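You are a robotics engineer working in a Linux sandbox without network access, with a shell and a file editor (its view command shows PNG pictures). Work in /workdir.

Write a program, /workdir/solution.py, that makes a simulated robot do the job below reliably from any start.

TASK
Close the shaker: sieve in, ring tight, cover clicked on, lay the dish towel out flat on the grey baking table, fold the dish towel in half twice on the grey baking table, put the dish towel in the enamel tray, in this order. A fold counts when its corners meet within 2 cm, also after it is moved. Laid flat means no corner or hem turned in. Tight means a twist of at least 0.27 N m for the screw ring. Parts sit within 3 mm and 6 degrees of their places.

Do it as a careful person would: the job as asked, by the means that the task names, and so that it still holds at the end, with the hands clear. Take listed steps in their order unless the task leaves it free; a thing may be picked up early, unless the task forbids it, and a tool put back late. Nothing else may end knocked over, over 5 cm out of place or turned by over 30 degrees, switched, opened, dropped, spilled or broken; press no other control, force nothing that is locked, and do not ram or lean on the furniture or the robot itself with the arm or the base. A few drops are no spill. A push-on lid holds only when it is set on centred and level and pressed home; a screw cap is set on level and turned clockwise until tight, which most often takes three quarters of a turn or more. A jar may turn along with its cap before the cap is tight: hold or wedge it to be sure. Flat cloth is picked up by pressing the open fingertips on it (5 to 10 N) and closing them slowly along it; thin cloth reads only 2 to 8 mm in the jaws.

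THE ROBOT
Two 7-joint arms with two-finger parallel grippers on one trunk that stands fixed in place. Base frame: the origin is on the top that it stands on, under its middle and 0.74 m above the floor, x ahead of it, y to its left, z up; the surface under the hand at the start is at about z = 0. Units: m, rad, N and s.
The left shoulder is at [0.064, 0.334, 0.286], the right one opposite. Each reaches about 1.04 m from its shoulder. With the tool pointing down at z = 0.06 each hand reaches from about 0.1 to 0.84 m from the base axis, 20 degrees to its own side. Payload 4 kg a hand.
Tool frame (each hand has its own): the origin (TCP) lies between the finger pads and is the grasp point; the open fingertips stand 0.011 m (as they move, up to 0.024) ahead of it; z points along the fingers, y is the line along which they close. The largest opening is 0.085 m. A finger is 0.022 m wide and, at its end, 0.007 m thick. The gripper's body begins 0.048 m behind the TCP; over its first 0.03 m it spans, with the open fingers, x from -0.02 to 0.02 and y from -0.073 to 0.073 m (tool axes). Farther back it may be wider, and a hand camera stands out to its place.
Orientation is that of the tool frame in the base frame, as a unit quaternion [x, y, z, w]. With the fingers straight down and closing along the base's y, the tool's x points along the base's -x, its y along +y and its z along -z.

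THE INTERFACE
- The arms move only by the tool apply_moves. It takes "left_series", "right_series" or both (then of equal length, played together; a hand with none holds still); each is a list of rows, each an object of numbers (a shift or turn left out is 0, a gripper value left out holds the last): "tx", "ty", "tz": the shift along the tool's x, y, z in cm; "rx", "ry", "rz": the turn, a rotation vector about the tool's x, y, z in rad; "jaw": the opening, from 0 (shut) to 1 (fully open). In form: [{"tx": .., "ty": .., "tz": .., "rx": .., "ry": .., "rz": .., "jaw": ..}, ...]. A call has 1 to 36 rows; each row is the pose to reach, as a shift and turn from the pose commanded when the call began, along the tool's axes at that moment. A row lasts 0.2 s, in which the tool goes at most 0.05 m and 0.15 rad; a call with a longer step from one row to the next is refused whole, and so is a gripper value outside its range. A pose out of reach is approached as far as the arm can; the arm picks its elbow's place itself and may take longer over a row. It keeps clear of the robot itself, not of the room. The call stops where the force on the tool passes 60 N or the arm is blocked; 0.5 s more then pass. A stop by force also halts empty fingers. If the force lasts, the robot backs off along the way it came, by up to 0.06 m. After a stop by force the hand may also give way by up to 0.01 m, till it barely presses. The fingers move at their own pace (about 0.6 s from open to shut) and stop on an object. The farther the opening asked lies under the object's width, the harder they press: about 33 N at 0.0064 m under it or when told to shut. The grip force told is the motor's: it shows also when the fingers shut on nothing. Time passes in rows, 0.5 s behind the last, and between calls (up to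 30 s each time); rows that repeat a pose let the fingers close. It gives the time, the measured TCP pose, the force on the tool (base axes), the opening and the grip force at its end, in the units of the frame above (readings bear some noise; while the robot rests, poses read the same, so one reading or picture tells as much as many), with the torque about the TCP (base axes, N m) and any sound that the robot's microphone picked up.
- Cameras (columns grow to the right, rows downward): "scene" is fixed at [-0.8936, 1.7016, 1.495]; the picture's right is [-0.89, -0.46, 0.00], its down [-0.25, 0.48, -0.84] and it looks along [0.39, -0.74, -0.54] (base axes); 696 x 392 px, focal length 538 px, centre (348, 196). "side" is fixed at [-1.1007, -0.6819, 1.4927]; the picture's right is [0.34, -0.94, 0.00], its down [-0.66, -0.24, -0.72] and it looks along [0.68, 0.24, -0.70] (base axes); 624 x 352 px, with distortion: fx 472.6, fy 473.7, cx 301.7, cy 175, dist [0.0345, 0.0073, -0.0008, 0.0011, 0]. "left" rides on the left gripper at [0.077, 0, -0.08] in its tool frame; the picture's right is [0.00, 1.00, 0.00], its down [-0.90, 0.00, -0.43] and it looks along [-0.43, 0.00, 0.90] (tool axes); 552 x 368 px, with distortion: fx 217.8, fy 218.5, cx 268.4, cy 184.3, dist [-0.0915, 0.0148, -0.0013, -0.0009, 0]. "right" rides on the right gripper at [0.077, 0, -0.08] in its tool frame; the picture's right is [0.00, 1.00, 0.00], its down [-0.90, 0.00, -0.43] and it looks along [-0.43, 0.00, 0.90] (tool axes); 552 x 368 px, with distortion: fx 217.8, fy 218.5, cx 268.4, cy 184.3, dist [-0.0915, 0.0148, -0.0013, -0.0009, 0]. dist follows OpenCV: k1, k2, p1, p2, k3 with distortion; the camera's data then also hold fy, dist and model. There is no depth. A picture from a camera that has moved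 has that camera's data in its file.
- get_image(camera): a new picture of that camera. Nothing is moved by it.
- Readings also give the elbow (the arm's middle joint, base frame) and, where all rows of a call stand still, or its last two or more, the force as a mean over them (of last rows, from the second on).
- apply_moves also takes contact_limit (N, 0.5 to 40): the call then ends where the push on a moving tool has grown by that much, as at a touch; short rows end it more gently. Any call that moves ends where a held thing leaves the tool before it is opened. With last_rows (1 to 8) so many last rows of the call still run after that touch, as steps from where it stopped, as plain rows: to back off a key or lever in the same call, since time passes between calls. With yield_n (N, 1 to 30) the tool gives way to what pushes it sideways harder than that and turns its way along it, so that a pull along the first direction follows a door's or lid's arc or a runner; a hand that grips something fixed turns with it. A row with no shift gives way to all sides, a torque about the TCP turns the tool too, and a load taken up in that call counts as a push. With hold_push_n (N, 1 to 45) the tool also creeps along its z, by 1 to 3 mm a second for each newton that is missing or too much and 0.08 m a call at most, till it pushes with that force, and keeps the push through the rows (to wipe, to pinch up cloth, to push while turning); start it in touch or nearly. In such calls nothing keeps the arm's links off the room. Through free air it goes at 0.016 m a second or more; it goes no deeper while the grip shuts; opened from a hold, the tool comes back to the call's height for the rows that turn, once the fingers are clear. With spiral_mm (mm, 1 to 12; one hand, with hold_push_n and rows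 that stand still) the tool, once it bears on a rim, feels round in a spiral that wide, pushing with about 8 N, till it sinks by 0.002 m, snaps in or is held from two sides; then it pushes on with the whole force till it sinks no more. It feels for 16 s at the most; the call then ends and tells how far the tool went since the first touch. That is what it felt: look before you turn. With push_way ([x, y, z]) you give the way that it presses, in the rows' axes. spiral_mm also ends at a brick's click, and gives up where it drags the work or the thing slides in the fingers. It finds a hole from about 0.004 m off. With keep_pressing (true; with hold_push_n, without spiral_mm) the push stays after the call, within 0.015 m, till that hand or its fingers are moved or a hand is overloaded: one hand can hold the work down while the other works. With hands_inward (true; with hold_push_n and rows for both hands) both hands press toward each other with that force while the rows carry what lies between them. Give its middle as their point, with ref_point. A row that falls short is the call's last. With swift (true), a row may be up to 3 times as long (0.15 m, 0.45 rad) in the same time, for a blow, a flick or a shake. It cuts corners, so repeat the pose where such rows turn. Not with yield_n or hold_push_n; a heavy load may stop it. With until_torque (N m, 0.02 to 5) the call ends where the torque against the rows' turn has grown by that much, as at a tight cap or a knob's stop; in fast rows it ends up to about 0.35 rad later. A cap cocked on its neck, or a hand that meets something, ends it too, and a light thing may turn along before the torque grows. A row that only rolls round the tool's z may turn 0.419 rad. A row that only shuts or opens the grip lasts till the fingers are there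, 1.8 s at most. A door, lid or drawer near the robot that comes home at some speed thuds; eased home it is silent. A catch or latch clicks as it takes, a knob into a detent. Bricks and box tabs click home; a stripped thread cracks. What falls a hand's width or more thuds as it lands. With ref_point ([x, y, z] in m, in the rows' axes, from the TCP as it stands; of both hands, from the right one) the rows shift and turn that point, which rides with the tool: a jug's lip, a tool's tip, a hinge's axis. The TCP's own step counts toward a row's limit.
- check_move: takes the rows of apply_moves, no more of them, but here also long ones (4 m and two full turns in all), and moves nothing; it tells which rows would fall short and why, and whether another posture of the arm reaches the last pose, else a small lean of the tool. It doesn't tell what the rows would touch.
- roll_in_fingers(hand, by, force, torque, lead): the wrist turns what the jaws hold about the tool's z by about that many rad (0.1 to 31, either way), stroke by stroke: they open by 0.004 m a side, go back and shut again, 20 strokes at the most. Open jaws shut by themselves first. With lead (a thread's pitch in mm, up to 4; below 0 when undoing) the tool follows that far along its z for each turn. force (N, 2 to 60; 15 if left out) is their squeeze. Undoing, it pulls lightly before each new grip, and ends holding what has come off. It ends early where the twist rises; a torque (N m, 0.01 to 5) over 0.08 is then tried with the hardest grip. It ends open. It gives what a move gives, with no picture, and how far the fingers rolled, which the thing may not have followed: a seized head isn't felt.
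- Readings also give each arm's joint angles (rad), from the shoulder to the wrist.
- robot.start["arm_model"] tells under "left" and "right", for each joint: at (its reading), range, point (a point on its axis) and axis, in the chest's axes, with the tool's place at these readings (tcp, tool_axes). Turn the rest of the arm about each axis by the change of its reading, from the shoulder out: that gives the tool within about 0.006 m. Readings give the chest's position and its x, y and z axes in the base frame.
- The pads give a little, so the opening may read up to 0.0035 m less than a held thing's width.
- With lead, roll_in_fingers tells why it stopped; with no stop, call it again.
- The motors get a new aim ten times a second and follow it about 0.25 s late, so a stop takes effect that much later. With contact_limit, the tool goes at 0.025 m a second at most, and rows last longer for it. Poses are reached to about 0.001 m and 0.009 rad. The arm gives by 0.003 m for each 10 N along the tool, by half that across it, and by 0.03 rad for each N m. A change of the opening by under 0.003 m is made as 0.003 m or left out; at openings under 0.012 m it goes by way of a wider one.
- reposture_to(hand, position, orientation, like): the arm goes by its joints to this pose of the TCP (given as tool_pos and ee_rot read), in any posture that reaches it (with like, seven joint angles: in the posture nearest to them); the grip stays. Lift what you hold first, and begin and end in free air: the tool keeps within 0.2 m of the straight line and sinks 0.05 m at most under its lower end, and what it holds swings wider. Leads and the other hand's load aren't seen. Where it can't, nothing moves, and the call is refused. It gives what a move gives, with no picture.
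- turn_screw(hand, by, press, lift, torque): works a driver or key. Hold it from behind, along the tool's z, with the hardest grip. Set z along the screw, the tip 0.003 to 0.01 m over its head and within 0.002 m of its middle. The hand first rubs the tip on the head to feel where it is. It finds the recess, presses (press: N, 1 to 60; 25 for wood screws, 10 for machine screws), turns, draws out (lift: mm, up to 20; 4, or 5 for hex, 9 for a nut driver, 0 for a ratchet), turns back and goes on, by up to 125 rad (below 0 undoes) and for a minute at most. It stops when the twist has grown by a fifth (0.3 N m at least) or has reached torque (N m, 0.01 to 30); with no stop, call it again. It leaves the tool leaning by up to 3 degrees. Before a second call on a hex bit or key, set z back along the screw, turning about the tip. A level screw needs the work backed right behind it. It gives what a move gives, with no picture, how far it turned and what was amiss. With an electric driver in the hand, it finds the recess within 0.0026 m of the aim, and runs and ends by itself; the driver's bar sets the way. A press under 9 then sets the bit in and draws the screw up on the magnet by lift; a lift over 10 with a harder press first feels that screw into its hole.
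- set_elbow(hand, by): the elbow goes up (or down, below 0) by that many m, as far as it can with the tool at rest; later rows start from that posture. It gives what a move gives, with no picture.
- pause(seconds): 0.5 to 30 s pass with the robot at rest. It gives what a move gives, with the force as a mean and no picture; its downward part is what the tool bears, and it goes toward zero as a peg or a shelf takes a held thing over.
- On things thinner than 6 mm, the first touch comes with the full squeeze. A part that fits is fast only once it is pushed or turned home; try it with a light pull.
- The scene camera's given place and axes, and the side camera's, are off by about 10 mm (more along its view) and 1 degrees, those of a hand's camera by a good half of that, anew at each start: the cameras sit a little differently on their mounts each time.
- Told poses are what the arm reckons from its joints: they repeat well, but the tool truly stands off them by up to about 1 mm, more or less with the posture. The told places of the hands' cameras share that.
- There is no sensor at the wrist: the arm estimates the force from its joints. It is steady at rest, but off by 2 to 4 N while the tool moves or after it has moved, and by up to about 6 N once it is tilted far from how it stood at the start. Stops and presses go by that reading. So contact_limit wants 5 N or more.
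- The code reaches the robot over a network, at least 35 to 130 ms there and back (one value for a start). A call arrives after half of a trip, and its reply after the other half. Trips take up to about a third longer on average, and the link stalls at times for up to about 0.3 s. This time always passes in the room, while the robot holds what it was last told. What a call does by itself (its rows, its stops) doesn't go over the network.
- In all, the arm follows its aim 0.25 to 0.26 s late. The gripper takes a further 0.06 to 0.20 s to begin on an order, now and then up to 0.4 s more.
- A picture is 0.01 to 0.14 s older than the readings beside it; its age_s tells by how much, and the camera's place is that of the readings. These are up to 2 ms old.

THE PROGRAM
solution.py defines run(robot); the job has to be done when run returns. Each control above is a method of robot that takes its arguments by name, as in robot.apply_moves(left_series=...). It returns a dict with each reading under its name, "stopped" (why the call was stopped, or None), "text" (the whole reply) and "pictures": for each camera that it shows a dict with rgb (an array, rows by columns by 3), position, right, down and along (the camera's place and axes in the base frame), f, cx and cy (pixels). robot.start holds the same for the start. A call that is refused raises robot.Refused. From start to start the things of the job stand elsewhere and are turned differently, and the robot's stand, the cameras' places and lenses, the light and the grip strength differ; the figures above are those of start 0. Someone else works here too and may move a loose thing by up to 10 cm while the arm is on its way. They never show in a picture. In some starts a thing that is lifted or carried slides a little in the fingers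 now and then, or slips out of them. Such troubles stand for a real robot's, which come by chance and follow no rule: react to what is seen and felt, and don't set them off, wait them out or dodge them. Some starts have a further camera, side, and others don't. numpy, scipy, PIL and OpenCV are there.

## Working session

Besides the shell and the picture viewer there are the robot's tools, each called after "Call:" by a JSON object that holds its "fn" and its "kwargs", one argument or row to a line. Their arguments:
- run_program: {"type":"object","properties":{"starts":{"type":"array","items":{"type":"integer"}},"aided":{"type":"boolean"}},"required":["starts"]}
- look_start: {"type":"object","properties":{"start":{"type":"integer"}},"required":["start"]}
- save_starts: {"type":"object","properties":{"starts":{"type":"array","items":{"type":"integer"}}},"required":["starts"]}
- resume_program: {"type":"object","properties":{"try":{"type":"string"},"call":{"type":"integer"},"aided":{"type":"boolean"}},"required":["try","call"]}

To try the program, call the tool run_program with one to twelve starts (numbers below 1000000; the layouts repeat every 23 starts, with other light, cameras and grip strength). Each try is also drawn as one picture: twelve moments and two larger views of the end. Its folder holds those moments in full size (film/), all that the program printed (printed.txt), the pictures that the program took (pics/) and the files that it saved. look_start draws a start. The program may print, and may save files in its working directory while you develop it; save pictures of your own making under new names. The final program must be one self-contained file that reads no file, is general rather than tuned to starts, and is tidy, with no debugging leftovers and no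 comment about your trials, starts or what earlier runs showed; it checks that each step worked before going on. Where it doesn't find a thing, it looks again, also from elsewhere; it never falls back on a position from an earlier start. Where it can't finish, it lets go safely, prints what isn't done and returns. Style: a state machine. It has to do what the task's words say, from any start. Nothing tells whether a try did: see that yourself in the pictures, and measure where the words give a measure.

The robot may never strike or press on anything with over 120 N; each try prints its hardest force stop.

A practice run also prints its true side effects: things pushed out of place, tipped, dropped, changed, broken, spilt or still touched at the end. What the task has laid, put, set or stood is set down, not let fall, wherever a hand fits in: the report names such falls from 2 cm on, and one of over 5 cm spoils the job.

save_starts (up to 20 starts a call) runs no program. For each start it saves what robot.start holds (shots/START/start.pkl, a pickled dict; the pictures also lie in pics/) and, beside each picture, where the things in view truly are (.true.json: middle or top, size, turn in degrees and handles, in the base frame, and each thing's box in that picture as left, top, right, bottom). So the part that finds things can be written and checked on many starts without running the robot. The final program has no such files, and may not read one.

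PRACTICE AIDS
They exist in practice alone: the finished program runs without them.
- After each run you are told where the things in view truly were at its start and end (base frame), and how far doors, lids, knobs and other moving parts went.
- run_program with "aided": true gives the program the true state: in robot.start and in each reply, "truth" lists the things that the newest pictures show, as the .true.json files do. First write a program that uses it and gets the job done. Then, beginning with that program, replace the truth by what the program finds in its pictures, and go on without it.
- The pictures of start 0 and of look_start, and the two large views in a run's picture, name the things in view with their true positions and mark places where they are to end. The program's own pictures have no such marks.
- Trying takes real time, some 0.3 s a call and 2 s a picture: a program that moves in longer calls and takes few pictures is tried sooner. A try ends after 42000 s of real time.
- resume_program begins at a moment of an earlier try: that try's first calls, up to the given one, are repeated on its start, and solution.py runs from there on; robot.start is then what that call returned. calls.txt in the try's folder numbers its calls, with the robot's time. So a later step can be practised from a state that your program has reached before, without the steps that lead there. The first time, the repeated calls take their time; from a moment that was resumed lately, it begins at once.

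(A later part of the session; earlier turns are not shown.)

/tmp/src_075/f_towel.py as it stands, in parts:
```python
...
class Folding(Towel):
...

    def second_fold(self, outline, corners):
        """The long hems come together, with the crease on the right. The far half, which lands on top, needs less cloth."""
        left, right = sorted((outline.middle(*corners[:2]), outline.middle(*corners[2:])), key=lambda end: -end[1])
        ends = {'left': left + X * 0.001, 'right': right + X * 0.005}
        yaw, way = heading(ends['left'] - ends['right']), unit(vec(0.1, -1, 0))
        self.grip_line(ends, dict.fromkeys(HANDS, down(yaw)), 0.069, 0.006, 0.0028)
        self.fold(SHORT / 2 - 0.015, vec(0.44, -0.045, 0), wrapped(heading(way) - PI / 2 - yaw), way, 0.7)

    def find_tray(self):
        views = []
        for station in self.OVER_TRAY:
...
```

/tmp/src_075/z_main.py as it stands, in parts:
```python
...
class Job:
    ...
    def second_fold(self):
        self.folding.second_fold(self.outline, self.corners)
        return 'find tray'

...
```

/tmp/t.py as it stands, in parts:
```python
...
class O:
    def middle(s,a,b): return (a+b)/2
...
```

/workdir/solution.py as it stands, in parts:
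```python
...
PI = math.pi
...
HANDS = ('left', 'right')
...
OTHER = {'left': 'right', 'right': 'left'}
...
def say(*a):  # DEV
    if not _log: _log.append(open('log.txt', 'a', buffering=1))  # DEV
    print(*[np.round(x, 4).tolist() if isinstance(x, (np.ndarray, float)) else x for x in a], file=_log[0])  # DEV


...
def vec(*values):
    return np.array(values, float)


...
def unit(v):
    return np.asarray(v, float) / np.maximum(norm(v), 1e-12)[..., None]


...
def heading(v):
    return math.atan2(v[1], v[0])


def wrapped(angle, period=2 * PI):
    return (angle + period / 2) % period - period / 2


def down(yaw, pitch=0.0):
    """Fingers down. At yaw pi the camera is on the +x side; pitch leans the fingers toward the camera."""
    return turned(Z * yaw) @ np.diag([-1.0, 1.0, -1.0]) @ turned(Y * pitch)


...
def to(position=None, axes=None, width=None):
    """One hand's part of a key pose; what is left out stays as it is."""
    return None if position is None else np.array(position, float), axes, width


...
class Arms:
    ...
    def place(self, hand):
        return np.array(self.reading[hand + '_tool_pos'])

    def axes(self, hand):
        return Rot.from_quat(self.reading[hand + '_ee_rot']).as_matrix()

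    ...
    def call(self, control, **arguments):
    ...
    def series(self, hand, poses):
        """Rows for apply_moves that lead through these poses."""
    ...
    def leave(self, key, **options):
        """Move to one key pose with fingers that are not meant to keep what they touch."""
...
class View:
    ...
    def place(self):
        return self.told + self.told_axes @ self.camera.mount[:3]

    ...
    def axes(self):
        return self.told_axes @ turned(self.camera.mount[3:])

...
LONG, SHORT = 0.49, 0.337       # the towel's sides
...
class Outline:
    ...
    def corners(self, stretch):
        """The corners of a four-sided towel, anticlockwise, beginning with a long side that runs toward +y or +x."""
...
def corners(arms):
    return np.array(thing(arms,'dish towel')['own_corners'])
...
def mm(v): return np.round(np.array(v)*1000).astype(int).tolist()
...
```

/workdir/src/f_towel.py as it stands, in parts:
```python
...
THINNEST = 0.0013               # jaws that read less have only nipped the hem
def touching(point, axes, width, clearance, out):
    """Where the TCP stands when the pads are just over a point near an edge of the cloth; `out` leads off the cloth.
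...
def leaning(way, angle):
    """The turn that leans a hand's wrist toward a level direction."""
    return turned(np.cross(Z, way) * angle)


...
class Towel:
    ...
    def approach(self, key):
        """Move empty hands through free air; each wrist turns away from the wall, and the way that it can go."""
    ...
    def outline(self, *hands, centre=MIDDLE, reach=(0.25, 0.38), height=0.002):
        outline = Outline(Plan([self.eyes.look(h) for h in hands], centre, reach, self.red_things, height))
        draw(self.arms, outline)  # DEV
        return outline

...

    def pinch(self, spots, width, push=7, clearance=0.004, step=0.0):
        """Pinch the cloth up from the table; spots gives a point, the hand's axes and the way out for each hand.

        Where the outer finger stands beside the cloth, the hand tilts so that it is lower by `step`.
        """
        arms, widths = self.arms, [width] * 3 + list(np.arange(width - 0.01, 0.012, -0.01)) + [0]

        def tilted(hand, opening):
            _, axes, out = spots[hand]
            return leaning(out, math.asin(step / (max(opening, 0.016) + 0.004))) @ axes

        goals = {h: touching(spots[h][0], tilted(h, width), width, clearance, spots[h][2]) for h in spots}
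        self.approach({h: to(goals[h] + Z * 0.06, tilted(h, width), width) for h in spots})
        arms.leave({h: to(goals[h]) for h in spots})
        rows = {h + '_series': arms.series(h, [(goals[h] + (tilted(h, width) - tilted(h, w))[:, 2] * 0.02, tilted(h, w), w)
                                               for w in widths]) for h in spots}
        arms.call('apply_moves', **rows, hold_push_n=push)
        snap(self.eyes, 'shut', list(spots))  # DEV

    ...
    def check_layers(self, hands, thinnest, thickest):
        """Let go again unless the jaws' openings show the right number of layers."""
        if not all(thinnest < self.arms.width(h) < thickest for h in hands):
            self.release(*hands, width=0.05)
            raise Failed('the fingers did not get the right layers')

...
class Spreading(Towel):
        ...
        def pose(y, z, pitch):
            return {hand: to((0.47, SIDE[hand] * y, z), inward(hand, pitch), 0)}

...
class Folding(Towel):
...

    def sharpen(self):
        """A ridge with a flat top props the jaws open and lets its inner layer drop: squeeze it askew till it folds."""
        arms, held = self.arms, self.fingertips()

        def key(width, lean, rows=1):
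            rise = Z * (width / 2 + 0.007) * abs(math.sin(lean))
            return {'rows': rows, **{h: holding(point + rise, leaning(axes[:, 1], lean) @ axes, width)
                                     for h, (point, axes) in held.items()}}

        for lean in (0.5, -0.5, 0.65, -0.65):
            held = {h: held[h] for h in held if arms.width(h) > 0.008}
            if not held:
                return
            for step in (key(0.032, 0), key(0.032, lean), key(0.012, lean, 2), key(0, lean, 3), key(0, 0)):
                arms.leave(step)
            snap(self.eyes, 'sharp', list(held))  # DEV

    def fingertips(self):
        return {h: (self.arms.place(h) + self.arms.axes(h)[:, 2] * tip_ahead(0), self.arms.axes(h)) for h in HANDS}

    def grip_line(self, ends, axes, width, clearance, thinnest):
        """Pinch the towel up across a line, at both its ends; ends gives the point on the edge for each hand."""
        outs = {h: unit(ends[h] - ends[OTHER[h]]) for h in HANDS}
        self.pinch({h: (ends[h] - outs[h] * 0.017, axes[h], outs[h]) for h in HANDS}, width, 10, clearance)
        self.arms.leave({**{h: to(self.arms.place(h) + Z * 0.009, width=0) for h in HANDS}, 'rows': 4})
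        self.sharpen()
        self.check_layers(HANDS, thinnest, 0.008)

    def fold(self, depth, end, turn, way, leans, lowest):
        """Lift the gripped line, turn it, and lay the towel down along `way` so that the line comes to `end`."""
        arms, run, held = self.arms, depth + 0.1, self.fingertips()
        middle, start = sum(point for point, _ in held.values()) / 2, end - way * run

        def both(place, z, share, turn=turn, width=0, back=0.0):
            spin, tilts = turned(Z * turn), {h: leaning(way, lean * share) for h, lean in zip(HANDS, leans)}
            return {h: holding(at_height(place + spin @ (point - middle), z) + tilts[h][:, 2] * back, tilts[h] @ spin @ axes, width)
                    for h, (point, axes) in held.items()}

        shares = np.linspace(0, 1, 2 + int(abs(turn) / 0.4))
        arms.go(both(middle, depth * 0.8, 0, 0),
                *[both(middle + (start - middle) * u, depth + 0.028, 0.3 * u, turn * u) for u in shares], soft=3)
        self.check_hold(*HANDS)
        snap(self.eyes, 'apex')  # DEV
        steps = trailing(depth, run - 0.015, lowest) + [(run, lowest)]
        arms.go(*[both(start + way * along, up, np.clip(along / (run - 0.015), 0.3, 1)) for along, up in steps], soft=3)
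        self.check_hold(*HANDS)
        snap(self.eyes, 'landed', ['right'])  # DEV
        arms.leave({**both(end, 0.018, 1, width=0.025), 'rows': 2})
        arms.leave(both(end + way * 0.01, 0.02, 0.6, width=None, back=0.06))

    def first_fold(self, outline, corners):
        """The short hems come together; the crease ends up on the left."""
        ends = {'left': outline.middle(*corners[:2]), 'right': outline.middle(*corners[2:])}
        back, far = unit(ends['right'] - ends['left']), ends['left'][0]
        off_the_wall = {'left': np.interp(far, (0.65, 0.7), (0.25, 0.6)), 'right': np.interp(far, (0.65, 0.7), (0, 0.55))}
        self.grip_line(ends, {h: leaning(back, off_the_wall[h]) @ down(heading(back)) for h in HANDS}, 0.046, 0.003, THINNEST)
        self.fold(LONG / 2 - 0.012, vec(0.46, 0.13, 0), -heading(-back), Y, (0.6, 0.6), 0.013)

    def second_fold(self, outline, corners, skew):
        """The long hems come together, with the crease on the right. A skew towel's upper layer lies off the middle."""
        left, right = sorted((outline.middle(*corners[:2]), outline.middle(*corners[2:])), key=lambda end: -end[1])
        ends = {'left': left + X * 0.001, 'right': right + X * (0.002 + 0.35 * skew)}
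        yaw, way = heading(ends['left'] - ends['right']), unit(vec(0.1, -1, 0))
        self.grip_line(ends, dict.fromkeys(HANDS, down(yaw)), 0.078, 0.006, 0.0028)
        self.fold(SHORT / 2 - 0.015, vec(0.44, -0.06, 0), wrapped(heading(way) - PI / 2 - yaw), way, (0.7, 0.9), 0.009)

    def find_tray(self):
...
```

```bash
cd /workdir && cat src/z_main.py && cat dev/t.py && cat dev/hooks.py
```

```text
# ---------------------------------------------------------------- the state machine

State = collections.namedtuple('State', 'action step visits on_failure')


class Job:
    """Each state does one thing and names the next. A failure leads, by way of free hands, to the state's fallback."""

    STEPS = ('sieve in', 'ring tight', 'cover clicked on', 'towel laid flat', 'first fold', 'second fold', 'towel in the tray')

    def __init__(self, robot):
        self.arms = Arms(robot)
        self.eyes = Eyes(self.arms)
        self.shaker = Shaker(self.arms, self.eyes)
        self.spreading = self.folding = None
        self.outline = self.corners = self.hem = self.tray = None   # what was last seen
        self.wiped, self.flaws, self.skew = False, None, 0.0        # flaws: which corners could not be smoothed
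        self.visits = collections.Counter()
        self.states = {
            'look round': State(self.look_round, 0, 3, 'look round'),
            'sieve': State(self.sieve, 0, 4, 'sieve'),
            'ring': State(self.ring, 1, 4, 'ring'),
            'cover': State(self.cover, 2, 4, 'cover'),
            'turn to towel': State(self.turn_to_towel, 3, 3, 'turn to towel'),
            'untangle': State(self.untangle, 3, 6, 'inspect'),
            'inspect': State(self.inspect, 3, 36, 'untangle'),
            'spread': State(self.spread, 3, 12, 'inspect'),
            'inspect corners': State(self.inspect_corners, 3, 20, 'inspect'),
            'wipe': State(self.wipe, 3, 10, 'inspect'),
            'smooth': State(self.smooth, 3, 10, 'inspect'),
            'first fold': State(self.first_fold, 4, 6, 'inspect'),
            'inspect half': State(self.inspect_half, 4, 10, 'inspect'),
            'second fold': State(self.second_fold, 5, 8, 'inspect half'),
            'find tray': State(self.find_tray, 6, 8, 'find tray'),
            'inspect quarter': State(self.inspect_quarter, 5, 10, 'inspect'),
            'put away': State(self.put_away, 6, 8, 'find tray'),
            'inspect tray': State(self.inspect_tray, 6, 4, 'inspect'),
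        }

    def run(self, name='look round'):
        while name != 'done':
            state = self.states[name]
            self.visits[name] += 1
            say('STATE', name, 'call', self.arms.calls, 't', self.arms.reading['time'])  # DEV
            if name in getattr(self, 'stop', ()) or self.arms.reading['time'] > getattr(self, 'until', 1e9): return  # DEV
            if self.visits[name] > state.visits:
                return print('Not done:', ', '.join(self.STEPS[state.step:]))
            try:
                name = state.action()
            except Failed as trouble:
                print(f'{name}: {trouble}')
                say('FAILED', name, trouble)  # DEV
                self.free_hands()
                name = state.on_failure
        print('Done:', ', '.join(self.STEPS))

    def free_hands(self):
        for _ in range(3):
            try:
                return self.spreading.let_go() if self.spreading else self.shaker.recover()
            except Failed as trouble:
                print(f'letting go: {trouble}')
                say('FAILED letting go', trouble)  # DEV

    # -- the shaker

    def look_round(self):
        self.shaker.prepare()
        return 'sieve'

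    def sieve(self):
        self.shaker.put_sieve_in()
        return 'ring'

    def ring(self):
        self.shaker.screw_ring_on()
        return 'cover'

    def cover(self):
        self.shaker.click_cover_on()
        ring = RING.solid(self.shaker.can + Z * RING.seat, Z)
        self.spreading, self.folding = (kind(self.arms, self.eyes, self.shaker.board, [ring]) for kind in (Spreading, Folding))
        return 'turn to towel'

    # -- laying the towel flat

    def turn_to_towel(self):
        self.spreading.take_posture()
        return 'untangle'

    def untangle(self):
        self.wiped, self.flaws = False, None
        self.spreading.untangle(filter(self.spreading.clear, self.outline.tips()) if self.outline else ())
        return 'inspect'

    def inspect(self):
        self.outline = None
        self.outline = self.spreading.survey()
        self.corners = self.outline.rectangle(LONG, SHORT, 0.025, stretch=(0.06, 0.28))
        if self.corners is not None and self.spreading.in_place(self.corners):
            return 'inspect corners'
        self.hem = self.outline.long_hem(self.spreading.clear)
        return 'spread' if self.hem else 'untangle'

    def inspect_corners(self):
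        """Corners that lie turned over are wiped open and creased ones smoothed; spreading turns up what is tucked under.

        Spreading also mirrors the towel's skew. The folds make up for a skew one way, and add to it the other way.
        """
        missing, self.skew = self.outline.bluntness(self.corners), skew(self.corners)
        if missing.max() > 0.025 and not self.wiped:
            return 'wipe'
        if -0.002 - self.patience() < self.skew < 0.018 + self.patience():
            if self.flaws is None:
                return 'smooth'
            if not self.flaws.any() and self.outline.rectangle(LONG, SHORT, 0.017) is not None:
                return 'first fold'
        tips = [Tip(corner - out * gap, out, PI / 2) for corner, out, gap in zip(self.corners, outward(self.corners), missing)]
        lacks = missing if self.flaws is None else missing + self.flaws
        self.hem = tips[:2] if lacks[:2].sum() < lacks[2:].sum() else tips[2:]
        return 'spread'

    def patience(self):
        """The longer the work takes, the more is let pass."""
        return 0.0015 * max(0, self.visits['spread'] - 4)

    def spread(self):
        self.wiped, self.flaws = False, None
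        self.spreading.spread(self.hem, self.outline.centre)
        return 'inspect'

    def wipe(self):
        self.wiped, self.flaws = True, None
        for corner, out, missing in zip(self.corners, outward(self.corners), self.outline.bluntness(self.corners)):
            if missing > 0.025:
                self.spreading.wipe(corner, out, missing)
        return 'inspect'

    def smooth(self):
        """The far right corner will end on top of the others, where nothing holds it down."""
        spots, most = list(zip(self.corners, outward(self.corners))), 0.0125 + self.patience()
        far, near = (self.spreading.smooth(zip(HANDS, hem), most) for hem in (spots[1::-1], spots[2:]))
        self.flaws = np.array([corner.lack > most for corner in (far['right'], far['left'], near['left'], near['right'])])
        self.flaws[0] |= far['right'].height > most / 2
        return 'inspect'

    # -- folding it and putting it away

    def first_fold(self):
        self.folding.first_fold(self.outline, self.corners)
        return 'inspect half'

    def see_packet(self, long, short, height):
        self.outline = self.folding.survey(height)
        self.corners = self.outline.rectangle(long, short, 0.019)
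        if self.corners is None:
            raise Failed('the corners do not meet')

    def inspect_half(self):
        self.see_packet(SHORT + 0.004, LONG / 2 - 0.01, 0.004)
        return 'second fold'

    def second_fold(self):
        self.folding.second_fold(self.outline, self.corners, self.skew)
        return 'find tray'

    def find_tray(self):
        self.tray = self.folding.find_tray()
        return 'inspect quarter'

    def inspect_quarter(self):
        self.see_packet(LONG / 2, SHORT / 2, 0.008)
        return 'put away'

    def put_away(self):
        self.folding.put_away(self.corners, self.tray)
        return 'inspect tray'

    def inspect_tray(self):
        if not self.folding.lies_in(self.tray):
            raise Failed('the towel does not lie inside the tray')
        return 'done'


def run(robot):
    Job(robot).run()
def run(robot):
    job=restore(robot,'068_start4'); job.until=620; job.stop=('inspect corners',); job.run('inspect')
    job.spreading.smooth([('right',(job.corners[3],outward(job.corners)[3]))],0.0125)
    job.flaws=np.zeros(4,bool); job.stop=('untangle','spread','inspect'); job.run('inspect corners')
def keep(arms, camera, picture, cam=None, tag=''):
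    name='p%03d%s'%(arms.calls,camera[0])
    d=dict(picture); d['last']={k:v for k,v in arms.reading.items() if k not in('pictures','arm_model')}; d['truth']=arms.truth; d['cam']=camera
    if cam: d['mount']=cam.mount.copy(); d['grey']=cam.grey
    pickle.dump(d,open(name+'.pkl','wb'))
    cv2.imwrite(name+tag+'.png',picture['rgb'][:,:,::-1])
    if not tag: say(arms.calls,'pic',name)
def thing(arms,name):
    if not isinstance(name,str): name={'can':'shaker can','sieve':'sieve top','ring':'screw ring','cover':'dust cover'}[name.name]
    t=next((t for t in arms.truth or [] if t['name']==name),None)
    return t and {k:v for k,v in t.items() if k in('centre','tilt','own_corners','lies_open','yaw')}
    
def corners(arms):
    return np.array(thing(arms,'dish towel')['own_corners'])
def gaps(arms,tag):
    t=thing(arms,'dish towel')
    if not t: return say('GAPS',tag,'unseen')
    c=np.array(t['own_corners']); D=lambda i,j:int(1000*norm(c[i]-c[j]))
    say('GAPS',tag,' '.join('(%d %d %d)'%tuple(np.round(p*1000)) for p in c),'01:%d 32:%d 03:%d 12:%d 02:%d 13:%d'%(D(0,1),D(3,2),D(0,3),D(1,2),D(0,2),D(1,3)),t.get('lies_open'))
def snap(eyes,tag,hands=HANDS):
    for h in hands:
        p=eyes.arms.call('get_image',camera=h)['pictures'][h]; keep(eyes.arms,h,p,eyes.cameras.get(h),tag)
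    gaps(eyes.arms,tag)
def lowest(arms):
    t=thing(arms,'dish towel')
    if not t: return 'unseen'
    c=np.array(t['own_corners']); return 'true', int(c[:,2].argmin()), c[c[:,2].argmin()].tolist()
def draw(arms,o):
    p=o.plan; im=cv2.applyColorMap(np.clip((p.dye+0.2)*200,0,255).astype(np.uint8),cv2.COLORMAP_TURBO)
    for q,tr in zip(((o.points-p.origin)*1000).astype(int),o.true): im[q[0],q[1]]=255*tr
    t=thing(arms,'dish towel')
    for i,c in enumerate(t['own_corners'] if t else []):
        q=((np.array(c)-p.origin)*1000).astype(int); cv2.circle(im,(int(q[1]),int(q[0])),2,(255,0,255),-1)
    for tip in o.tips():
        q=((tip.place-p.origin)*1000).astype(int); r=(q+tip.out*30).astype(int); cv2.line(im,(int(q[1]),int(q[0])),(int(r[1]),int(r[0])),(255,255,255) if tip.angle<1.9 else (0,0,0),2)
    cv2.imwrite('p%03dmap.png'%arms.calls,im[::-1,::-1]); gaps(arms,'survey')
def start_no(): return int(os.getcwd().split('start')[-1])
def setup(robot):
    job=Job(robot); arms,eyes,sh=job.arms,job.eyes,job.shaker; f='/workdir/dev/state_%d.pkl'%start_no()
    if not os.path.exists(f):
        sh.prepare()
        pickle.dump(({h:(c.mount,c.grey) for h,c in eyes.cameras.items()},sh.can,[RING.solid(*sh.loose[RING])] if RING in sh.loose else []),open(f,'wb'))
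    cams,can,red=pickle.load(open(f,'rb'))
    job.spreading,job.folding=[k(arms,eyes,Board(vec(0.135,0.16,0,0.1,0.125)),red) for k in (Spreading,Folding)]
    for h in HANDS: eyes.cameras[h].mount,eyes.cameras[h].grey=cams[h]
    return job
def peek(eyes,hand='left'):
    eyes.arms.call('get_image',camera=hand); return corners(eyes.arms)
def mm(v): return np.round(np.array(v)*1000).astype(int).tolist()
def restore(robot,run):
    import glob
    job=Job(robot); arms,eyes=job.arms,job.eyes
    for h in HANDS:
        d=pickle.load(open(sorted(glob.glob('/workdir/runs/%s/p*%s.pkl'%(run,h[0])))[-1],'rb'))
        eyes.cameras[h].mount,eyes.cameras[h].grey=d['mount'],d['grey']
    job.spreading,job.folding=[k(arms,eyes,Board(vec(0.135,0.16,0,0.1,0.125)),[RING.solid(vec(0.196,0.125,0.087),Z)]) for k in (Spreading,Folding)]
    return job
def nearest_corner(arms,corner,out):
    t=thing(arms,'dish towel')
    if not t: return None
    c=np.array(t['own_corners']); i=int(norm(c-corner).argmin()); return 'c%d'%i, 'd', mm((corner-c[i])@out), 'z', mm(c[i,2])
```

```bash
cd /workdir && cat src/a_base.py && cat src/e_sight.py
```

```text
"""Close a shaker, then lay out, fold and put away a dish towel, with two arms and their hand cameras."""
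import collections
import contextlib
import itertools
import math
import os, pickle, time  # DEV

import cv2
import numpy as np
from scipy.interpolate import CubicHermiteSpline
from scipy.ndimage import gaussian_filter1d, minimum_filter1d
from scipy.optimize import least_squares
from scipy.spatial.transform import Rotation as Rot

PI = math.pi
X, Y, Z = np.eye(3)
HANDS = ('left', 'right')
SIDE = {'left': 1, 'right': -1}
OTHER = {'left': 'right', 'right': 'left'}
SHOULDER = {h: np.array([0.06, 0.33 * SIDE[h], 0.286]) for h in HANDS}
OPEN = 0.085                    # widest opening of the jaws
LOOK_DOWN = 0.44                # pitch of a hand whose camera looks straight down
WALL_X, WALL_Y = 0.73, -0.925
CUPBOARD_X, CUPBOARD_Z = 0.405, 0.745
_log = []  # DEV
def say(*a):  # DEV
    if not _log: _log.append(open('log.txt', 'a', buffering=1))  # DEV
    print(*[np.round(x, 4).tolist() if isinstance(x, (np.ndarray, float)) else x for x in a], file=_log[0])  # DEV


class Failed(Exception):
    """A step did not work out; the state machine decides what follows."""


class Parted(Failed):
    """A move ended because something that the fingers touched has left them."""


# ---------------------------------------------------------------- geometry

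def vec(*values):
    return np.array(values, float)


def norm(v):
    return np.linalg.norm(v, axis=-1)


def unit(v):
    return np.asarray(v, float) / np.maximum(norm(v), 1e-12)[..., None]


def turned(rotvec):
    return Rot.from_rotvec(rotvec).as_matrix()


def at_height(p, z):
    return vec(p[0], p[1], z)


def heading(v):
    return math.atan2(v[1], v[0])


def wrapped(angle, period=2 * PI):
    return (angle + period / 2) % period - period / 2


def down(yaw, pitch=0.0):
    """Fingers down. At yaw pi the camera is on the +x side; pitch leans the fingers toward the camera."""
    return turned(Z * yaw) @ np.diag([-1.0, 1.0, -1.0]) @ turned(Y * pitch)


def inward(hand, pitch, swing=0.0):
    """Fingers leaning toward the other arm with the camera beneath; swing points them toward +x."""
    return down(PI + SIDE[hand] * (PI / 2 + swing), -pitch)


def tip_ahead(width):
    """How far the fingertips stand ahead of the TCP at an opening."""
    return 0.011 + 0.013 * (1 - (width / OPEN) ** 2)


def to(position=None, axes=None, width=None):
    """One hand's part of a key pose; what is left out stays as it is."""
    return None if position is None else np.array(position, float), axes, width


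def hand_spheres(position, axes, width):
    """Centres and radii of spheres that stand for the fingers, the gripper, its camera and the wrist."""
    tip, half = tip_ahead(width), width / 2
    finger = [(half + 0.0035, tip - 0.003, 0.003), (half + 0.005, tip - 0.016, 0.005),
              (half + 0.009, tip - 0.034, 0.008), (0.6 * half + 0.036, -0.06, 0.013)]
    balls = [(x * max(0.004, 0.011 - r), y * s, z, r) for y, z, r in finger for x in (-1, 1) for s in (-1, 1)]
    balls += [(0, 0, -0.075, 0.03), (0, 0, -0.11, 0.042), (0, 0, -0.2, 0.05), (0, 0, -0.31, 0.055),
              (0.077, 0, -0.085, 0.025), (0.06, 0, -0.17, 0.04)]
    balls = np.array(balls)
    return position + balls[:, :3] @ axes.T, balls[:, 3]


def room_clearance(position, axes):
    """Distance of a hand's body from the table, the walls and the cupboard."""
    centres, radii = hand_spheres(position, axes, 0.04)
    x, y, z = centres[-10:].T
    cupboard = np.hypot(np.maximum(CUPBOARD_X - x, 0), np.maximum(CUPBOARD_Z - z, 0))
    return (np.min([cupboard, WALL_X - x, y - WALL_Y, z], axis=0) - radii[-10:]).min()


# ---------------------------------------------------------------- motion

class Chain:
    """Kinematics of one arm, used to choose plain elbow-up postures."""

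    def __init__(self, start, hand):
        model, chest = start['arm_model'][hand], np.array(start['chest position'])
        self.at, self.range = np.array(model['at']), np.array(model['range'])
        self.points, self.axes = np.array(model['point']) + chest, unit(model['axis'])
        self.tcp = np.array(model['tcp']) + chest
        self.tool = Rot.from_matrix(np.array(model['tool_axes']).T).as_matrix()

    def forward(self, joints):
        axes, shift = np.eye(3), np.zeros(3)
        for point, step in zip(self.points, turned(self.axes * (joints - self.at)[:, None])):
            shift, axes = shift + axes @ (point - step @ point), axes @ step
        return axes @ self.tcp + shift, axes @ self.tool

    def posture(self, position, axes):
        def misfit(joints):
            p, r = self.forward(joints)
            return np.r_[(p - position) * 10, Rot.from_matrix(r.T @ axes).as_rotvec() * 3,
                         joints * [0, 0.002, 0.02, 0, 0.004, 0, 0.002]]

        low, high = self.range[:, 0] + 0.05, self.range[:, 1] - 0.05
        low[5] = 0.05
        base = heading(position - self.points[0]) * self.axes[0][2]
        seeds = [np.clip([base, 0.5, 0, 1.6, 0, 1.0, roll], low + 0.01, high - 0.01) for roll in (0, 2, -2)]
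        return min((least_squares(misfit, q, bounds=(low, high)) for q in seeds), key=lambda fit: fit.cost).x


class Arms:
    """Moves both hands through key poses given in the base frame, and keeps the newest readings."""

    def __init__(self, robot):
        self.robot, self.reading = robot, robot.start
        self.calls, self.truth = 0, robot.start.get('truth')  # DEV
        if 'arm_model' not in robot.start: robot.start['arm_model'] = pickle.load(open('/workdir/shots/0/start.pkl', 'rb'))['arm_model']; robot.start.setdefault('chest position', [0, 0, 0.2858])  # DEV
        self.chain = {h: Chain(robot.start, h) for h in HANDS}

    def place(self, hand):
        return np.array(self.reading[hand + '_tool_pos'])

    def axes(self, hand):
        return Rot.from_quat(self.reading[hand + '_ee_rot']).as_matrix()

    def width(self, hand):
        return self.reading[hand + '_gripper_width']

    def force(self, hand):
        return np.array(self.reading[hand + '_force'])

    def call(self, control, **arguments):
        t0 = time.time(); self.calls += 1  # DEV
        try:
            reply = getattr(self.robot, control)(**arguments)
        except self.robot.Refused as refusal:
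            say(self.calls, control, 'REFUSED', refusal)  # DEV
            raise Failed(f'{control} was refused: {refusal}') from None
        if 'left_tool_pos' in reply:
            self.reading = reply
            say(self.calls, control[:5], 't=%.1f(%d)' % (reply['time'], time.time() - t0), *['%s %s F%s w%.4f g%d' % (h[0], np.round(self.place(h), 4).tolist(), reply[h + '_force'], self.width(h), reply[h + '_gripper_force']) for h in HANDS if h + '_series' in arguments or arguments.get('hand') == h])  # DEV
            [say('    |', l[:200]) for l in reply['text'].split('\n') if not l.startswith(('time:', 'left_', 'right_', 'chest', 'left joints', 'right joints', 'stops so'))]  # DEV
        if control == 'check_move' and 'short' in reply['text']: say(self.calls, 'check', reply['text'][:150])  # DEV
        if reply.get('truth'): self.truth = reply['truth']  # DEV
        return reply

    def series(self, hand, poses):
        """Rows for apply_moves that lead through these poses."""
        origin, frame = self.place(hand), self.axes(hand)
        rows = []
        for position, axes, width in poses:
            change = np.r_[frame.T @ (position - origin) * 100, Rot.from_matrix(frame.T @ axes).as_rotvec()]
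            rows.append(dict(zip(('tx', 'ty', 'tz', 'rx', 'ry', 'rz'), change.tolist())))
            if width is not None:
                rows[-1]['jaw'] = float(np.clip(width / OPEN, 0, 1))
        return rows

    def path(self, keys, step, soft):
        """One pose per row and hand. Corners are rounded over `soft` rows, else the ends are eased."""
        hands = [h for h in HANDS if any(h in key for key in keys)]
        now = {h: (self.place(h), self.axes(h)) for h in hands}
        poses = {h: [] for h in hands}
        for index, key in enumerate(keys):
            legs, count = {}, key.get('rows', 1)
            for h in hands:
                (p, r), (q, s, width) = now[h], key.get(h, to())
                now[h] = q, s = p if q is None else q, r if s is None else s
                legs[h] = p, r, q - p, Rot.from_matrix(r.T @ s).as_rotvec(), width
                count = max(count, math.ceil(max(norm(q - p) / step, norm(legs[h][3]) / 0.135)))
            shares = [1.0] * count
            if not soft and count >= 3 and index == len(keys) - 1:
                shares[-1:] = [0.7, 0.3]
            if not soft and count >= 3 and index == 0:
                shares[:1] = [0.3, 0.7]
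            for u in np.cumsum(shares) / sum(shares):
                for h, (p, r, shift, turn, width) in legs.items():
                    poses[h].append((p + shift * u, r @ turned(turn * u), width))
        for h in hands if soft else ():
            padded = [(self.place(h), self.axes(h), None)] * (soft - 1) + poses[h] + poses[h][-1:] * (soft - 1)
            windows = [padded[i:i + soft] for i in range(len(padded) - soft + 1)]
            poses[h] = [(np.mean([p for p, _, _ in w], axis=0),
                         Rot.from_matrix([r for _, r, _ in w]).mean().as_matrix(), w[0][2]) for w in windows]
        return poses

    def go(self, *keys, step=0.046, soft=0, **options):
        """Move through key poses, each a dict of hand: to(...), with 'rows' for its least duration."""
        poses = self.path(keys, step, soft)
        for h, rows in poses.items():
            least = min(0.008, room_clearance(self.place(h), self.axes(h)) - 0.002)
            if min(room_clearance(p, r) for p, r, _ in rows) < least:
                raise Failed(f'the {h} hand would come too near the furniture')
        count = len(next(iter(poses.values())))
        size = math.ceil(count / math.ceil(count / 36))
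        for first in range(0, count, size):
            rows = {h + '_series': self.series(h, poses[h][first:first + size]) for h in poses}
            reply = self.call('apply_moves', **rows, **options)
            if 'out of reach' in reply['text']:
                raise Failed('a pose was out of reach')
            if reply['stopped'] and 'as was asked' not in reply['text']:
                raise (Parted if 'left the tool' in reply['text'] else Failed)(reply['stopped'])
            if reply['stopped']:
                break
        return reply

    def move(self, hand, *keys, **options):
        return self.go(*[{hand: key} for key in keys], **options)

    def grip(self, hand, width, rows=2):
        return self.go({hand: to(width=width), 'rows': rows})

    def leave(self, key, **options):
        """Move to one key pose with fingers that are not meant to keep what they touch."""
        for _ in range(3):
            try:
                return self.go(key, **options)
            except Parted:
                pass
        return self.go(key, **options)

    def settle(self, hand, position, axes):
        """Take out what is left of the arm's following error."""
        if norm((self.place(hand) - position)[:2]) > 0.0005:
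            self.go({hand: to(position, axes), 'rows': 2})

    def feel(self, hand, shift, limit=6):
        """Move slowly until the hand or its load touches something; tells whether it did."""
        return bool(self.move(hand, to(self.place(hand) + shift), step=0.004, contact_limit=limit)['stopped'])

    def reaches(self, hand, *keys):
        poses = self.path([{hand: key} for key in keys], 1.0, 0)[hand]
        if min(room_clearance(p, r) for p, r, _ in poses) < 0.008:
            return False
        poses = poses[::-1][::math.ceil(len(poses) / 12)][::-1] if len(poses) > 36 else poses
        return 'fall short' not in self.call('check_move', **{hand + '_series': self.series(hand, poses)})['text']

    def reposture(self, hand, position, axes):
        position = np.array(position, float)
        self.call('reposture_to', hand=hand, position=position.tolist(),
                  orientation=Rot.from_matrix(axes).as_quat().tolist(),
                  like=self.chain[hand].posture(position, axes).tolist())

    def travel(self, hand, position, axes, width=None):
        """Go through free air: straight if the arm can, else by its joints."""
        if self.reaches(hand, to(position, axes, width)):
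            self.move(hand, to(position, axes, width))
        else:
            self.reposture(hand, position, axes)
            if width is not None:
                self.grip(hand, width)



# ---------------------------------------------------------------- seeing the towel and the tray

LONG, SHORT = 0.49, 0.337       # the towel's sides
Tip = collections.namedtuple('Tip', 'place out angle')
Corner = collections.namedtuple('Corner', 'crease height lack')


def disc(radius):
    return cv2.getStructuringElement(cv2.MORPH_ELLIPSE, (2 * radius + 1,) * 2)


def skew(corners):
    """How far a four-sided shape leans: the shift of its second end, toward the robot, against the first."""
    sides = np.roll(corners, -1, axis=0) - corners
    return (sides[0] - sides[2]) @ unit(sides[1] - sides[3]) / 2


def dye(view):
    """How much of the towel's red each pixel shows; wood and enamel, which are yellow too, show none."""
    return view.redness - np.maximum(view.yellowness, 0) * 0.8


class Plan:
    """Views joined into a map of a level plane, with a pixel to the millimetre (rows along x, columns along y)."""

    def __init__(self, views, centre, reach, solids=(), height=0.002):
        self.origin = vec(centre[0] - reach[0], centre[1] - reach[1], height)
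        cells = np.moveaxis(np.mgrid[:int(2000 * reach[0]), :int(2000 * reach[1])], 0, -1)
        points = self.world(cells)
        self.dye, self.level, self.yellow, best = (np.zeros(cells.shape[:2], np.float32) for _ in range(4))
        for view in views:
            coarse = view.project(self.world(np.moveaxis(np.mgrid[1.5:len(cells):4, 1.5:cells.shape[1]:4], 0, -1)))
            pixels = cv2.resize(coarse.astype(np.float32), None, fx=4, fy=4)[:len(cells), :cells.shape[1]]
            pixels = np.pad(pixels, [(0, n - m) for n, m in zip(cells.shape, pixels.shape)], 'edge')
            sharpness = (sample(view.clear(solids, 4), pixels) > 0.99) * (view.place[2] - height) / norm(points - view.place) ** 3
            better = sharpness > best
            for target, image in ((self.dye, dye(view)), (self.level, view.level), (self.yellow, view.yellowness)):
                target[better] = sample(image, pixels)[better]
            best = np.maximum(best, sharpness)
        self.seen = best > 0

    def world(self, cells):
        return self.origin + np.concatenate([cells * 0.001, np.zeros(np.shape(cells)[:-1] + (1,))], axis=-1)

    def at(self, image, points):
        return sample(image.astype(np.float32), (points - self.origin)[..., 1::-1] * 1000)

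    def grain(self, points, way):
        """How well the checks round these points run along and across a direction, from -1 to 1."""
        smooth = cv2.GaussianBlur(self.dye, (0, 0), 1.5)
        slope = (cv2.Sobel(smooth, -1, 0, 1) + 1j * cv2.Sobel(smooth, -1, 1, 0)) * np.exp(-1j * heading(way))
        power = np.abs(slope) ** 2 * cv2.erode(self.seen.astype(np.uint8), disc(5))
        fit, misfit = (self.at(cv2.blur(power * wave(4 * np.angle(slope)), (36, 36)), points) for wave in (np.cos, np.sin))
        return fit / (np.hypot(fit, misfit) + 1e-3)

    def towel(self):
        """The cells that the towel covers: its checks, with the pale stripes between them closed."""
        dyed = self.dye > np.maximum(0.1, 0.45 * cv2.dilate(self.dye, disc(3)))
        dyed = cv2.morphologyEx(dyed.astype(np.uint8), cv2.MORPH_OPEN, np.ones((3, 3)))
        dyed &= cv2.dilate((self.dye > 0.45).astype(np.uint8), disc(16))
        patches = blobs(cv2.morphologyEx(dyed, cv2.MORPH_CLOSE, disc(9)), 6000)
        if not patches:
            raise Failed('the towel is not in view')
        return patches[0]


class Outline:
    """The edge of the towel on a plan, as points in order round it."""

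    def __init__(self, plan):
        self.plan, self.mask = plan, plan.towel()
        cells = max(cv2.findContours(self.mask.astype(np.uint8), cv2.RETR_EXTERNAL, cv2.CHAIN_APPROX_NONE)[0], key=len)
        self.area, cells = cv2.contourArea(cells) * 1e-6, cells[:, 0, ::-1]
        self.points = plan.world(cells) * [1, 1, 0]
        self.true = cv2.erode(plan.seen.astype(np.uint8), disc(4), borderValue=0)[tuple(cells.T)] > 0
        self.centre = plan.world(np.argwhere(self.mask).mean(axis=0)) * [1, 1, 0]

    def line(self, start, end):
        """The straight piece of edge near a stretch: a point on it, and its direction."""
        along = unit(end - start)
        offsets = self.points[self.true] - start
        near = (0 < offsets @ along) & (offsets @ along < norm(end - start)) & (np.abs(offsets @ np.cross(Z, along)) < 0.02)
        if near.sum() < 25:
            raise Failed("the towel's edge is not in view")
        dx, dy, x, y = cv2.fitLine((offsets[near, :2] * 1000).astype(np.float32), cv2.DIST_L1, 0, 0.01, 0.01).ravel()
        return start + vec(x, y, 0) / 1000, vec(dx, dy, 0) * np.sign(vec(dx, dy, 0) @ along)

    def corner(self, tip, first, second, stretch):
        """Where the edges that leave a tip in about these directions meet, as judged from a stretch of them."""
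        for _ in range(2):
            (p, first), (q, second) = (self.line(tip + way * stretch[0], tip + way * stretch[1]) for way in (first, second))
            if abs(first @ second) > 0.9:
                raise Failed('the towel has no corner there')
            tip = p + first * np.linalg.solve(np.c_[first[:2], -second[:2]], (q - p)[:2])[0]
        return tip

    def tips(self):
        """Where the outline comes to a point: the place, the way it points and its angle."""
        ring, found = gaussian_filter1d(self.points, 3, axis=0, mode='wrap'), []
        back, ahead = (unit(np.roll(ring, shift, axis=0) - ring) for shift in (26, -26))
        angles, out = np.arccos(np.clip((back * ahead).sum(axis=1), -1, 1)), -unit(back + ahead)
        convex = self.plan.at(self.mask, ring - out * 0.01) > self.plan.at(self.mask, ring + out * 0.01)
        angles[~convex | ~minimum_filter1d(self.true, 21, mode='wrap')] = PI
        for i in np.flatnonzero((angles == minimum_filter1d(angles, 51, mode='wrap')) & (angles < 2.5)):
            found.append(Tip(self.points[i], out[i], angles[i]))
        return found

    def long_hem(self, usable=bool):
        """The two tips that are likeliest to be the ends of an uncovered long hem; None if there are none."""
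        found = []
        for first, second in itertools.combinations(filter(usable, self.tips()), 2):
            way, length = second.place - first.place, norm(second.place - first.place)
            if LONG - 0.075 < length < LONG + 0.025:
                line, inside = first.place + np.linspace(0.08, 0.92, 16)[:, None] * way, unit(np.cross(Z, way))
                inside *= np.sign(inside @ (self.centre - first.place))
                straight = self.plan.grain(line + inside * 0.028, way).mean()
                bare = 1 - self.plan.at(self.mask, line - inside * 0.02).mean()
                blunt = sum(max(0, tip.angle - 1.75) for tip in (first, second))
                found.append((straight + 0.5 * bare - blunt - 6 * abs(length - LONG), first, second))
                say('hem', first.place, second.place, 'len %.3f straight %.2f bare %.2f blunt %.2f -> %.2f' % (length, straight, bare, blunt, found[-1][0]))  # DEV
        score, *ends = max(found, key=lambda hem: hem[0], default=[0])
        return ends if score > 0.25 else None

    def corners(self, stretch):
        """The corners of a four-sided towel, anticlockwise, beginning with a long side that runs toward +y or +x."""
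        centre, size, angle = cv2.minAreaRect((self.points[:, :2] * 1000).astype(np.float32))
        along = turned(Z * (math.radians(angle) + PI / 2 * (size[1] > size[0])))[:, 0]
        along *= np.sign(along @ (0.5, 1, 0))
        across = np.cross(Z, along)
        return np.array([self.corner((vec(*centre, 0) + along * a * max(size) / 2 + across * b * min(size) / 2) / 1000,
                                     -along * a, -across * b, stretch) for a, b in ((-1, -1), (1, -1), (1, 1), (-1, 1))])

    def bluntness(self, corners):
        return np.array([norm(self.points - corner).min() for corner in corners])

    def nose(self, corner, out):
        """How far the edge reaches out beyond a corner, and how broad the cloth is just short of there."""
        offsets = self.points[self.true & (norm(self.points - corner) < 0.09)] - corner
        if not len(offsets):
            raise Failed("the towel's corner is not in view")
        reach = (offsets @ out).max()
        return reach, np.ptp(offsets[offsets @ out > reach - 0.004] @ np.cross(Z, out))

    def rectangle(self, long, short, slack, stretch=(0.022, 0.11)):
        """The corners, if the towel is a straight-sided rectangle of this size within the slack; else None."""
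        try:
            corners = self.corners(stretch)
        except Failed:
            return None
        sides = np.roll(corners, -1, axis=0) - corners
        points = self.points[self.true & (norm(self.points[:, None] - corners).min(axis=1) > 0.05)]
        bulge = np.abs(np.einsum('psk,sk->ps', points[:, None] - corners, unit(np.cross(Z, sides)))).min(axis=1).max()
        say('RECT', mm(corners[:, :2]), 'sides', mm(norm(sides)), 'bulge', mm(bulge), 'skew', mm(skew(corners)), 'blunt', mm(self.bluntness(corners)))  # DEV
        return corners if max(*np.abs(norm(sides) - (long, short) * 2), bulge, abs(skew(corners)) / 2) < slack else None

    def middle(self, start, end):
        """The point of the edge halfway between two corners."""
        halfway = (start + end) / 2
        point, along = self.line(halfway - unit(end - start) * 0.07, halfway + unit(end - start) * 0.07)
        return point + along * ((halfway - point) @ along)


class Tray:
    """The enamel tray, found as a rectangle of its size that is creamier than the table."""

    HALF, RIM = vec(0.155, 0.125), 0.028

    def __init__(self, views):
        plan, cell = Plan(views, (0.2, -0.62), (0.264, 0.3), height=self.RIM), 3
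        cream = np.clip((cv2.blur(plan.yellow, (5, 5)) - np.percentile(plan.yellow[plan.seen], 40)) / 0.025 - 1, -1, 1)
        votes = (cream * (plan.seen & ~cv2.dilate((plan.dye > 0.15).astype(np.uint8), disc(12)).astype(bool)))[::cell, ::cell]
        grid, fits = np.moveaxis(np.mgrid[-80:81, -80:81], 0, -1) * cell * 0.001, []
        for yaw in np.radians(np.arange(-90, 90, 2)):
            beyond = (np.abs(grid @ turned(Z * yaw)[:2, :2]) - self.HALF).max(axis=-1)
            band = (np.clip(-beyond / 0.002, -1, 1) * (np.abs(beyond) < 0.03)).astype(np.float32)
            score = cv2.filter2D(votes, -1, band, borderType=cv2.BORDER_CONSTANT) / np.abs(band).sum()
            fits.append((score.max(), yaw, np.array(np.unravel_index(score.argmax(), score.shape))))
        score, yaw, place = max(fits, key=lambda fit: fit[0])
        self.centre, self.axes = plan.world(place * cell) * [1, 1, 0], turned(Z * yaw)
        say('TRAY', self.centre, round(math.degrees(yaw)), float(score))  # DEV
        if score < 0.45:
            raise Failed('the tray is not in view')

    def beyond(self, points):
        """How far points lie outside the rim (below 0: inside)."""
        return (np.abs((points - self.centre) @ self.axes)[..., :2] - self.HALF).max(axis=-1)


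def red_patch(view, solids=()):
    """Where the towel lies as one view shows it, as points of the table; None if it does not show."""
    red = cv2.morphologyEx(((dye(view) > 0.45) * view.clear(solids)).astype(np.uint8), cv2.MORPH_OPEN, np.ones((2, 2)))
    for patch in blobs(cv2.morphologyEx(red, cv2.MORPH_CLOSE, disc(6)), 300)[:2]:
        points = view.on_plane(pixels_of(patch), 0.02) * [1, 1, 0]
        x, y, _ = np.median(points, axis=0)
        if -0.07 < x < WALL_X and WALL_Y < y < 0.47:
            return points
    return None
```

```bash
cd /workdir && ls runs | tail -8 && cat dev/g.sh && grep -h "GAPS\|STATE\|FAILED" runs/078*/log.txt | cut -c1-220 | tail -30
```

```text
071_start4
072_start4
073_start4
074_start4
075_start4
076_start4
077_start4
078_start4
cd /workdir; for r in runs/$1_*; do echo $r; grep -E "GAPS|FAILED|first|tail|hem|spread|\||${2:-zzz}" $r/log.txt | grep -v "${3:-zzz}" | cut -c1-150; done; date
STATE inspect call 0 t 470.3
GAPS survey (688 -239 1) (671 234 22) (338 245 1) (359 -235 12) 01:473 32:480 03:329 12:333 02:597 13:563 0.99
STATE inspect corners call 3 t 472.5
STATE inspect corners call 16 t 490.2
STATE first fold call 16 t 490.2
GAPS shut (696 -220 1) (678 216 22) (344 230 1) (356 -222 2) 01:436 32:452 03:340 12:334 02:571 13:543 0.91
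GAPS apex (626 -223 29) (611 -182 38) (277 -203 29) (291 -222 33) 01:44 32:23 03:335 12:334 02:349 13:322 0.06
GAPS landed (626 -102 1) (620 -104 1) (275 -97 1) (286 -99 4) 01:6 32:11 03:340 12:345 02:351 13:334 0.51
STATE inspect half call 30 t 517.5
GAPS survey (626 -102 1) (620 -104 1) (275 -96 1) (286 -99 4) 01:6 32:11 03:340 12:345 02:351 13:334 0.52
STATE second fold call 33 t 521.3
GAPS shut (593 -104 3) (593 -103 1) (302 -93 1) (323 -97 3) 01:2 32:21 03:270 12:291 02:291 13:270 0.42
GAPS apex (528 230 47) (522 199 47) (511 202 7) (529 187 47) 01:31 32:46 03:43 12:41 02:51 13:13 0.06
GAPS landed (542 90 3) (541 92 1) (519 121 1) (533 62 1) 01:3 32:60 03:29 12:36 02:38 13:31 0.27
STATE find tray call 47 t 549.1
STATE inspect quarter call 49 t 553.1
GAPS survey (541 89 3) (540 91 1) (519 121 1) (532 61 1) 01:3 32:61 03:29 12:36 02:38 13:31 0.28
FAILED inspect quarter the corners do not meet
STATE inspect call 53 t 559.6
```

```bash
cd /workdir && cp -r src /tmp/src_078 && python3 - <<'E'
import re
p='src/f_towel.py'; s=open(p).read()
s=s.replace('''    def pinch(self, spots, width, push=7, clearance=0.004, step=0.0):
        """Pinch the cloth up from the table; spots gives a point, the hand's axes and the way out for each hand.

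        Where the outer finger stands beside the cloth, the hand tilts so that it is lower by `step`.
        """''','''    def pinch(self, spots, width, push=7, clearance=0.004, step=0.0, anchored=False):
        """Pinch the cloth up from the table; spots gives a point, the hand's axes and the way out for each hand.

        Where the outer finger stands beside the cloth, the hand tilts so that it is lower by `step`.
        If anchored, the hand moves in as it shuts, so that the inner finger stays where it is.
        """''')
s=s.replace('''        goals = {h: touching(spots[h][0], tilted(h, width), width, clearance, spots[h][2]) for h in spots}
        self.approach({h: to(goals[h] + Z * 0.06, tilted(h, width), width) for h in spots})
        arms.leave({h: to(goals[h]) for h in spots})
        rows = {h + '_series': arms.series(h, [(goals[h] + (tilted(h, width) - tilted(h, w))[:, 2] * 0.02, tilted(h, w), w)
                                               for w in widths]) for h in spots}
        arms.call('apply_moves', **rows, hold_push_n=push)''','''        def pose(hand, opening):
            shift = (tilted(hand, width) - tilted(hand, opening))[:, 2] * 0.02 - spots[hand][2] * anchored * (width - opening) / 2
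            return goals[hand] + shift, tilted(hand, opening), opening

        goals = {h: touching(spots[h][0], tilted(h, width), width, clearance, spots[h][2]) for h in spots}
        self.approach({h: to(goals[h] + Z * 0.06, tilted(h, width), width) for h in spots})
        arms.leave({h: to(goals[h]) for h in spots})
        rows = {h + '_series': arms.series(h, [pose(h, w) for w in widths]) for h in spots}
        arms.call('apply_moves', **rows, hold_push_n=push)''')
i=s.index('    def sharpen(self):'); j=s.index('    def fingertips(self):')
s=s[:i]+s[j:]
i=s.index('    def grip_line('); j=s.index('    def fold(self')
s=s[:i]+'''    def grip_line(self, ends, axes, thinnest, **how):
        """Pinch the towel up at both ends of a line; ends gives the point on the edge for each hand."""
        outs = {h: unit(ends[h] - ends[OTHER[h]]) for h in HANDS}
        self.pinch({h: (ends[h] - outs[h] * 0.017, axes[h], outs[h]) for h in HANDS}, 0.046, **how)
        self.arms.leave({**{h: to(self.arms.place(h) + Z * 0.009, width=0) for h in HANDS}, 'rows': 4})
        self.check_layers(HANDS, thinnest, 0.008)

'''+s[j:]
s=s.replace('''        self.grip_line(ends, {h: leaning(back, off_the_wall[h]) @ down(heading(back)) for h in HANDS}, 0.046, 0.003, THINNEST)''','''        axes = {h: leaning(back, off_the_wall[h]) @ down(heading(back)) for h in HANDS}
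        self.grip_line(ends, axes, THINNEST, push=10, clearance=0.003)''')
i=s.index('    def second_fold('); j=s.index('    def find_tray(')
s=s[:i]+'''    def second_fold(self, outline, corners):
        """The long hems come together, with the crease on the right. The outer fingers scoop up the edges of both layers."""
        left, right = sorted((outline.middle(*corners[:2]), outline.middle(*corners[2:])), key=lambda end: -end[1])
        ends = {'left': left, 'right': right}
        say('ENDS', mm(left), mm(right))  # DEV
        yaw, way = heading(ends['left'] - ends['right']), unit(vec(0.1, -1, 0))
        self.grip_line(ends, dict.fromkeys(HANDS, down(yaw + PI / 2)), 0.0018, push=8, clearance=0.006, step=0.003, anchored=True)
        self.fold(SHORT / 2 - 0.006, vec(0.44, -0.06, 0), wrapped(heading(way) - PI / 2 - yaw), way, (0.7, 0.9), 0.016)

'''+s[j:]
open(p,'w').write(s)
p='src/z_main.py'; s=open(p).read()
s=s.replace("self.folding.second_fold(self.outline, self.corners, self.skew)","self.folding.second_fold(self.outline, self.corners)")
open(p,'w').write(s)
E
python3 dev/build.py dev/t.py && python3 -c "import ast;ast.parse(open('solution.py').read())"
```

```text
(no output)
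```

Call:
{"fn": "resume_program", "kwargs": {
  "try": "068_start4",
  "call": 256,
  "aided": true
}}

```text
start 4: the program ran to its end; ended at 552 s after 52 calls; force stops 0; side effects: none; picture: runs/079_start4/film.png
truly, at the start (base frame, m): sieve top middle [0.263, 0.23, 0.018], turned -85.0 degrees; screw ring middle [0.047, 0.229, 0.02], turned -90.0 degrees; dust cover middle [0.08, 0.115, 0.019], turned -90.0 degrees; dish towel middle [0.194, -0.237, 0.025], its own corners [[0.267, -0.345, 0.001], [0.157, -0.23, 0.001], [0.082, -0.209, 0.013], [0.257, -0.311, 0.041]], 16% lying open; grey baking table top [0.33, -0.23, 0.0], turned 90.0 degrees; towel tray top [0.133, -0.55, 0.004], turned -100.0 degrees; enamel tray middle [0.133, -0.55, 0.014], turned -100.0 degrees
truly, at the end (base frame, m): screw ring middle [0.195, 0.125, 0.094], turned 45.0 degrees; dust cover middle [0.195, 0.125, 0.108], turned -120.0 degrees; dish towel middle [0.436, 0.0, 0.012], its own corners [[0.542, 0.102, 0.001], [0.499, 0.061, 0.003], [0.499, 0.13, 0.001], [0.548, 0.033, 0.001]], 25% lying open; grey baking table top [0.33, -0.23, 0.0], turned 90.0 degrees; towel tray top [0.133, -0.55, 0.004], turned -100.0 degrees; shaker can middle [0.195, 0.125, 0.055], turned -103.0 degrees; small drying board middle [0.136, 0.161, 0.006], turned -90.0 degrees
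truly, parts that move: pink mailer back wall turns from 90 (shut) to 0 (open) degrees: -0 at the start, -0 to -0 on the way, -0 at the end; pink mailer lid turns from 90 (shut) to 0 (open) degrees: -0 at the start, -0 to -0 on the way, -0 at the end; pink mailer left outer wall turns from 90 (shut) to 0 (open) degrees: 0 at the start, 0 to 0 on the way, 0 at the end; pink mailer right outer wall turns from 90 (shut) to 0 (open) degrees: -0 at the start, -0 to -0 on the way, -0 at the end; pink mailer front wall turns from 90 (shut) to 0 (open) degrees: 0 at the start, 0 to 0 on the way, 0 at the end; pink mailer right wall top turns from 90 (shut) to 0 (open) degrees: 0 at the start, 0 to 0 on the way, 0 at the end; pink mailer right front ear turns from 90 (shut) to 0 (open) degrees: -0 at the start, -0 to -0 on the way, -0 at the end; pink mailer right lid wing turns from 90 (shut) to 0 (open) degrees: 0 at the start, 0 to 0 on the way, 0 at the end
inspect quarter: the corners do not meet
```

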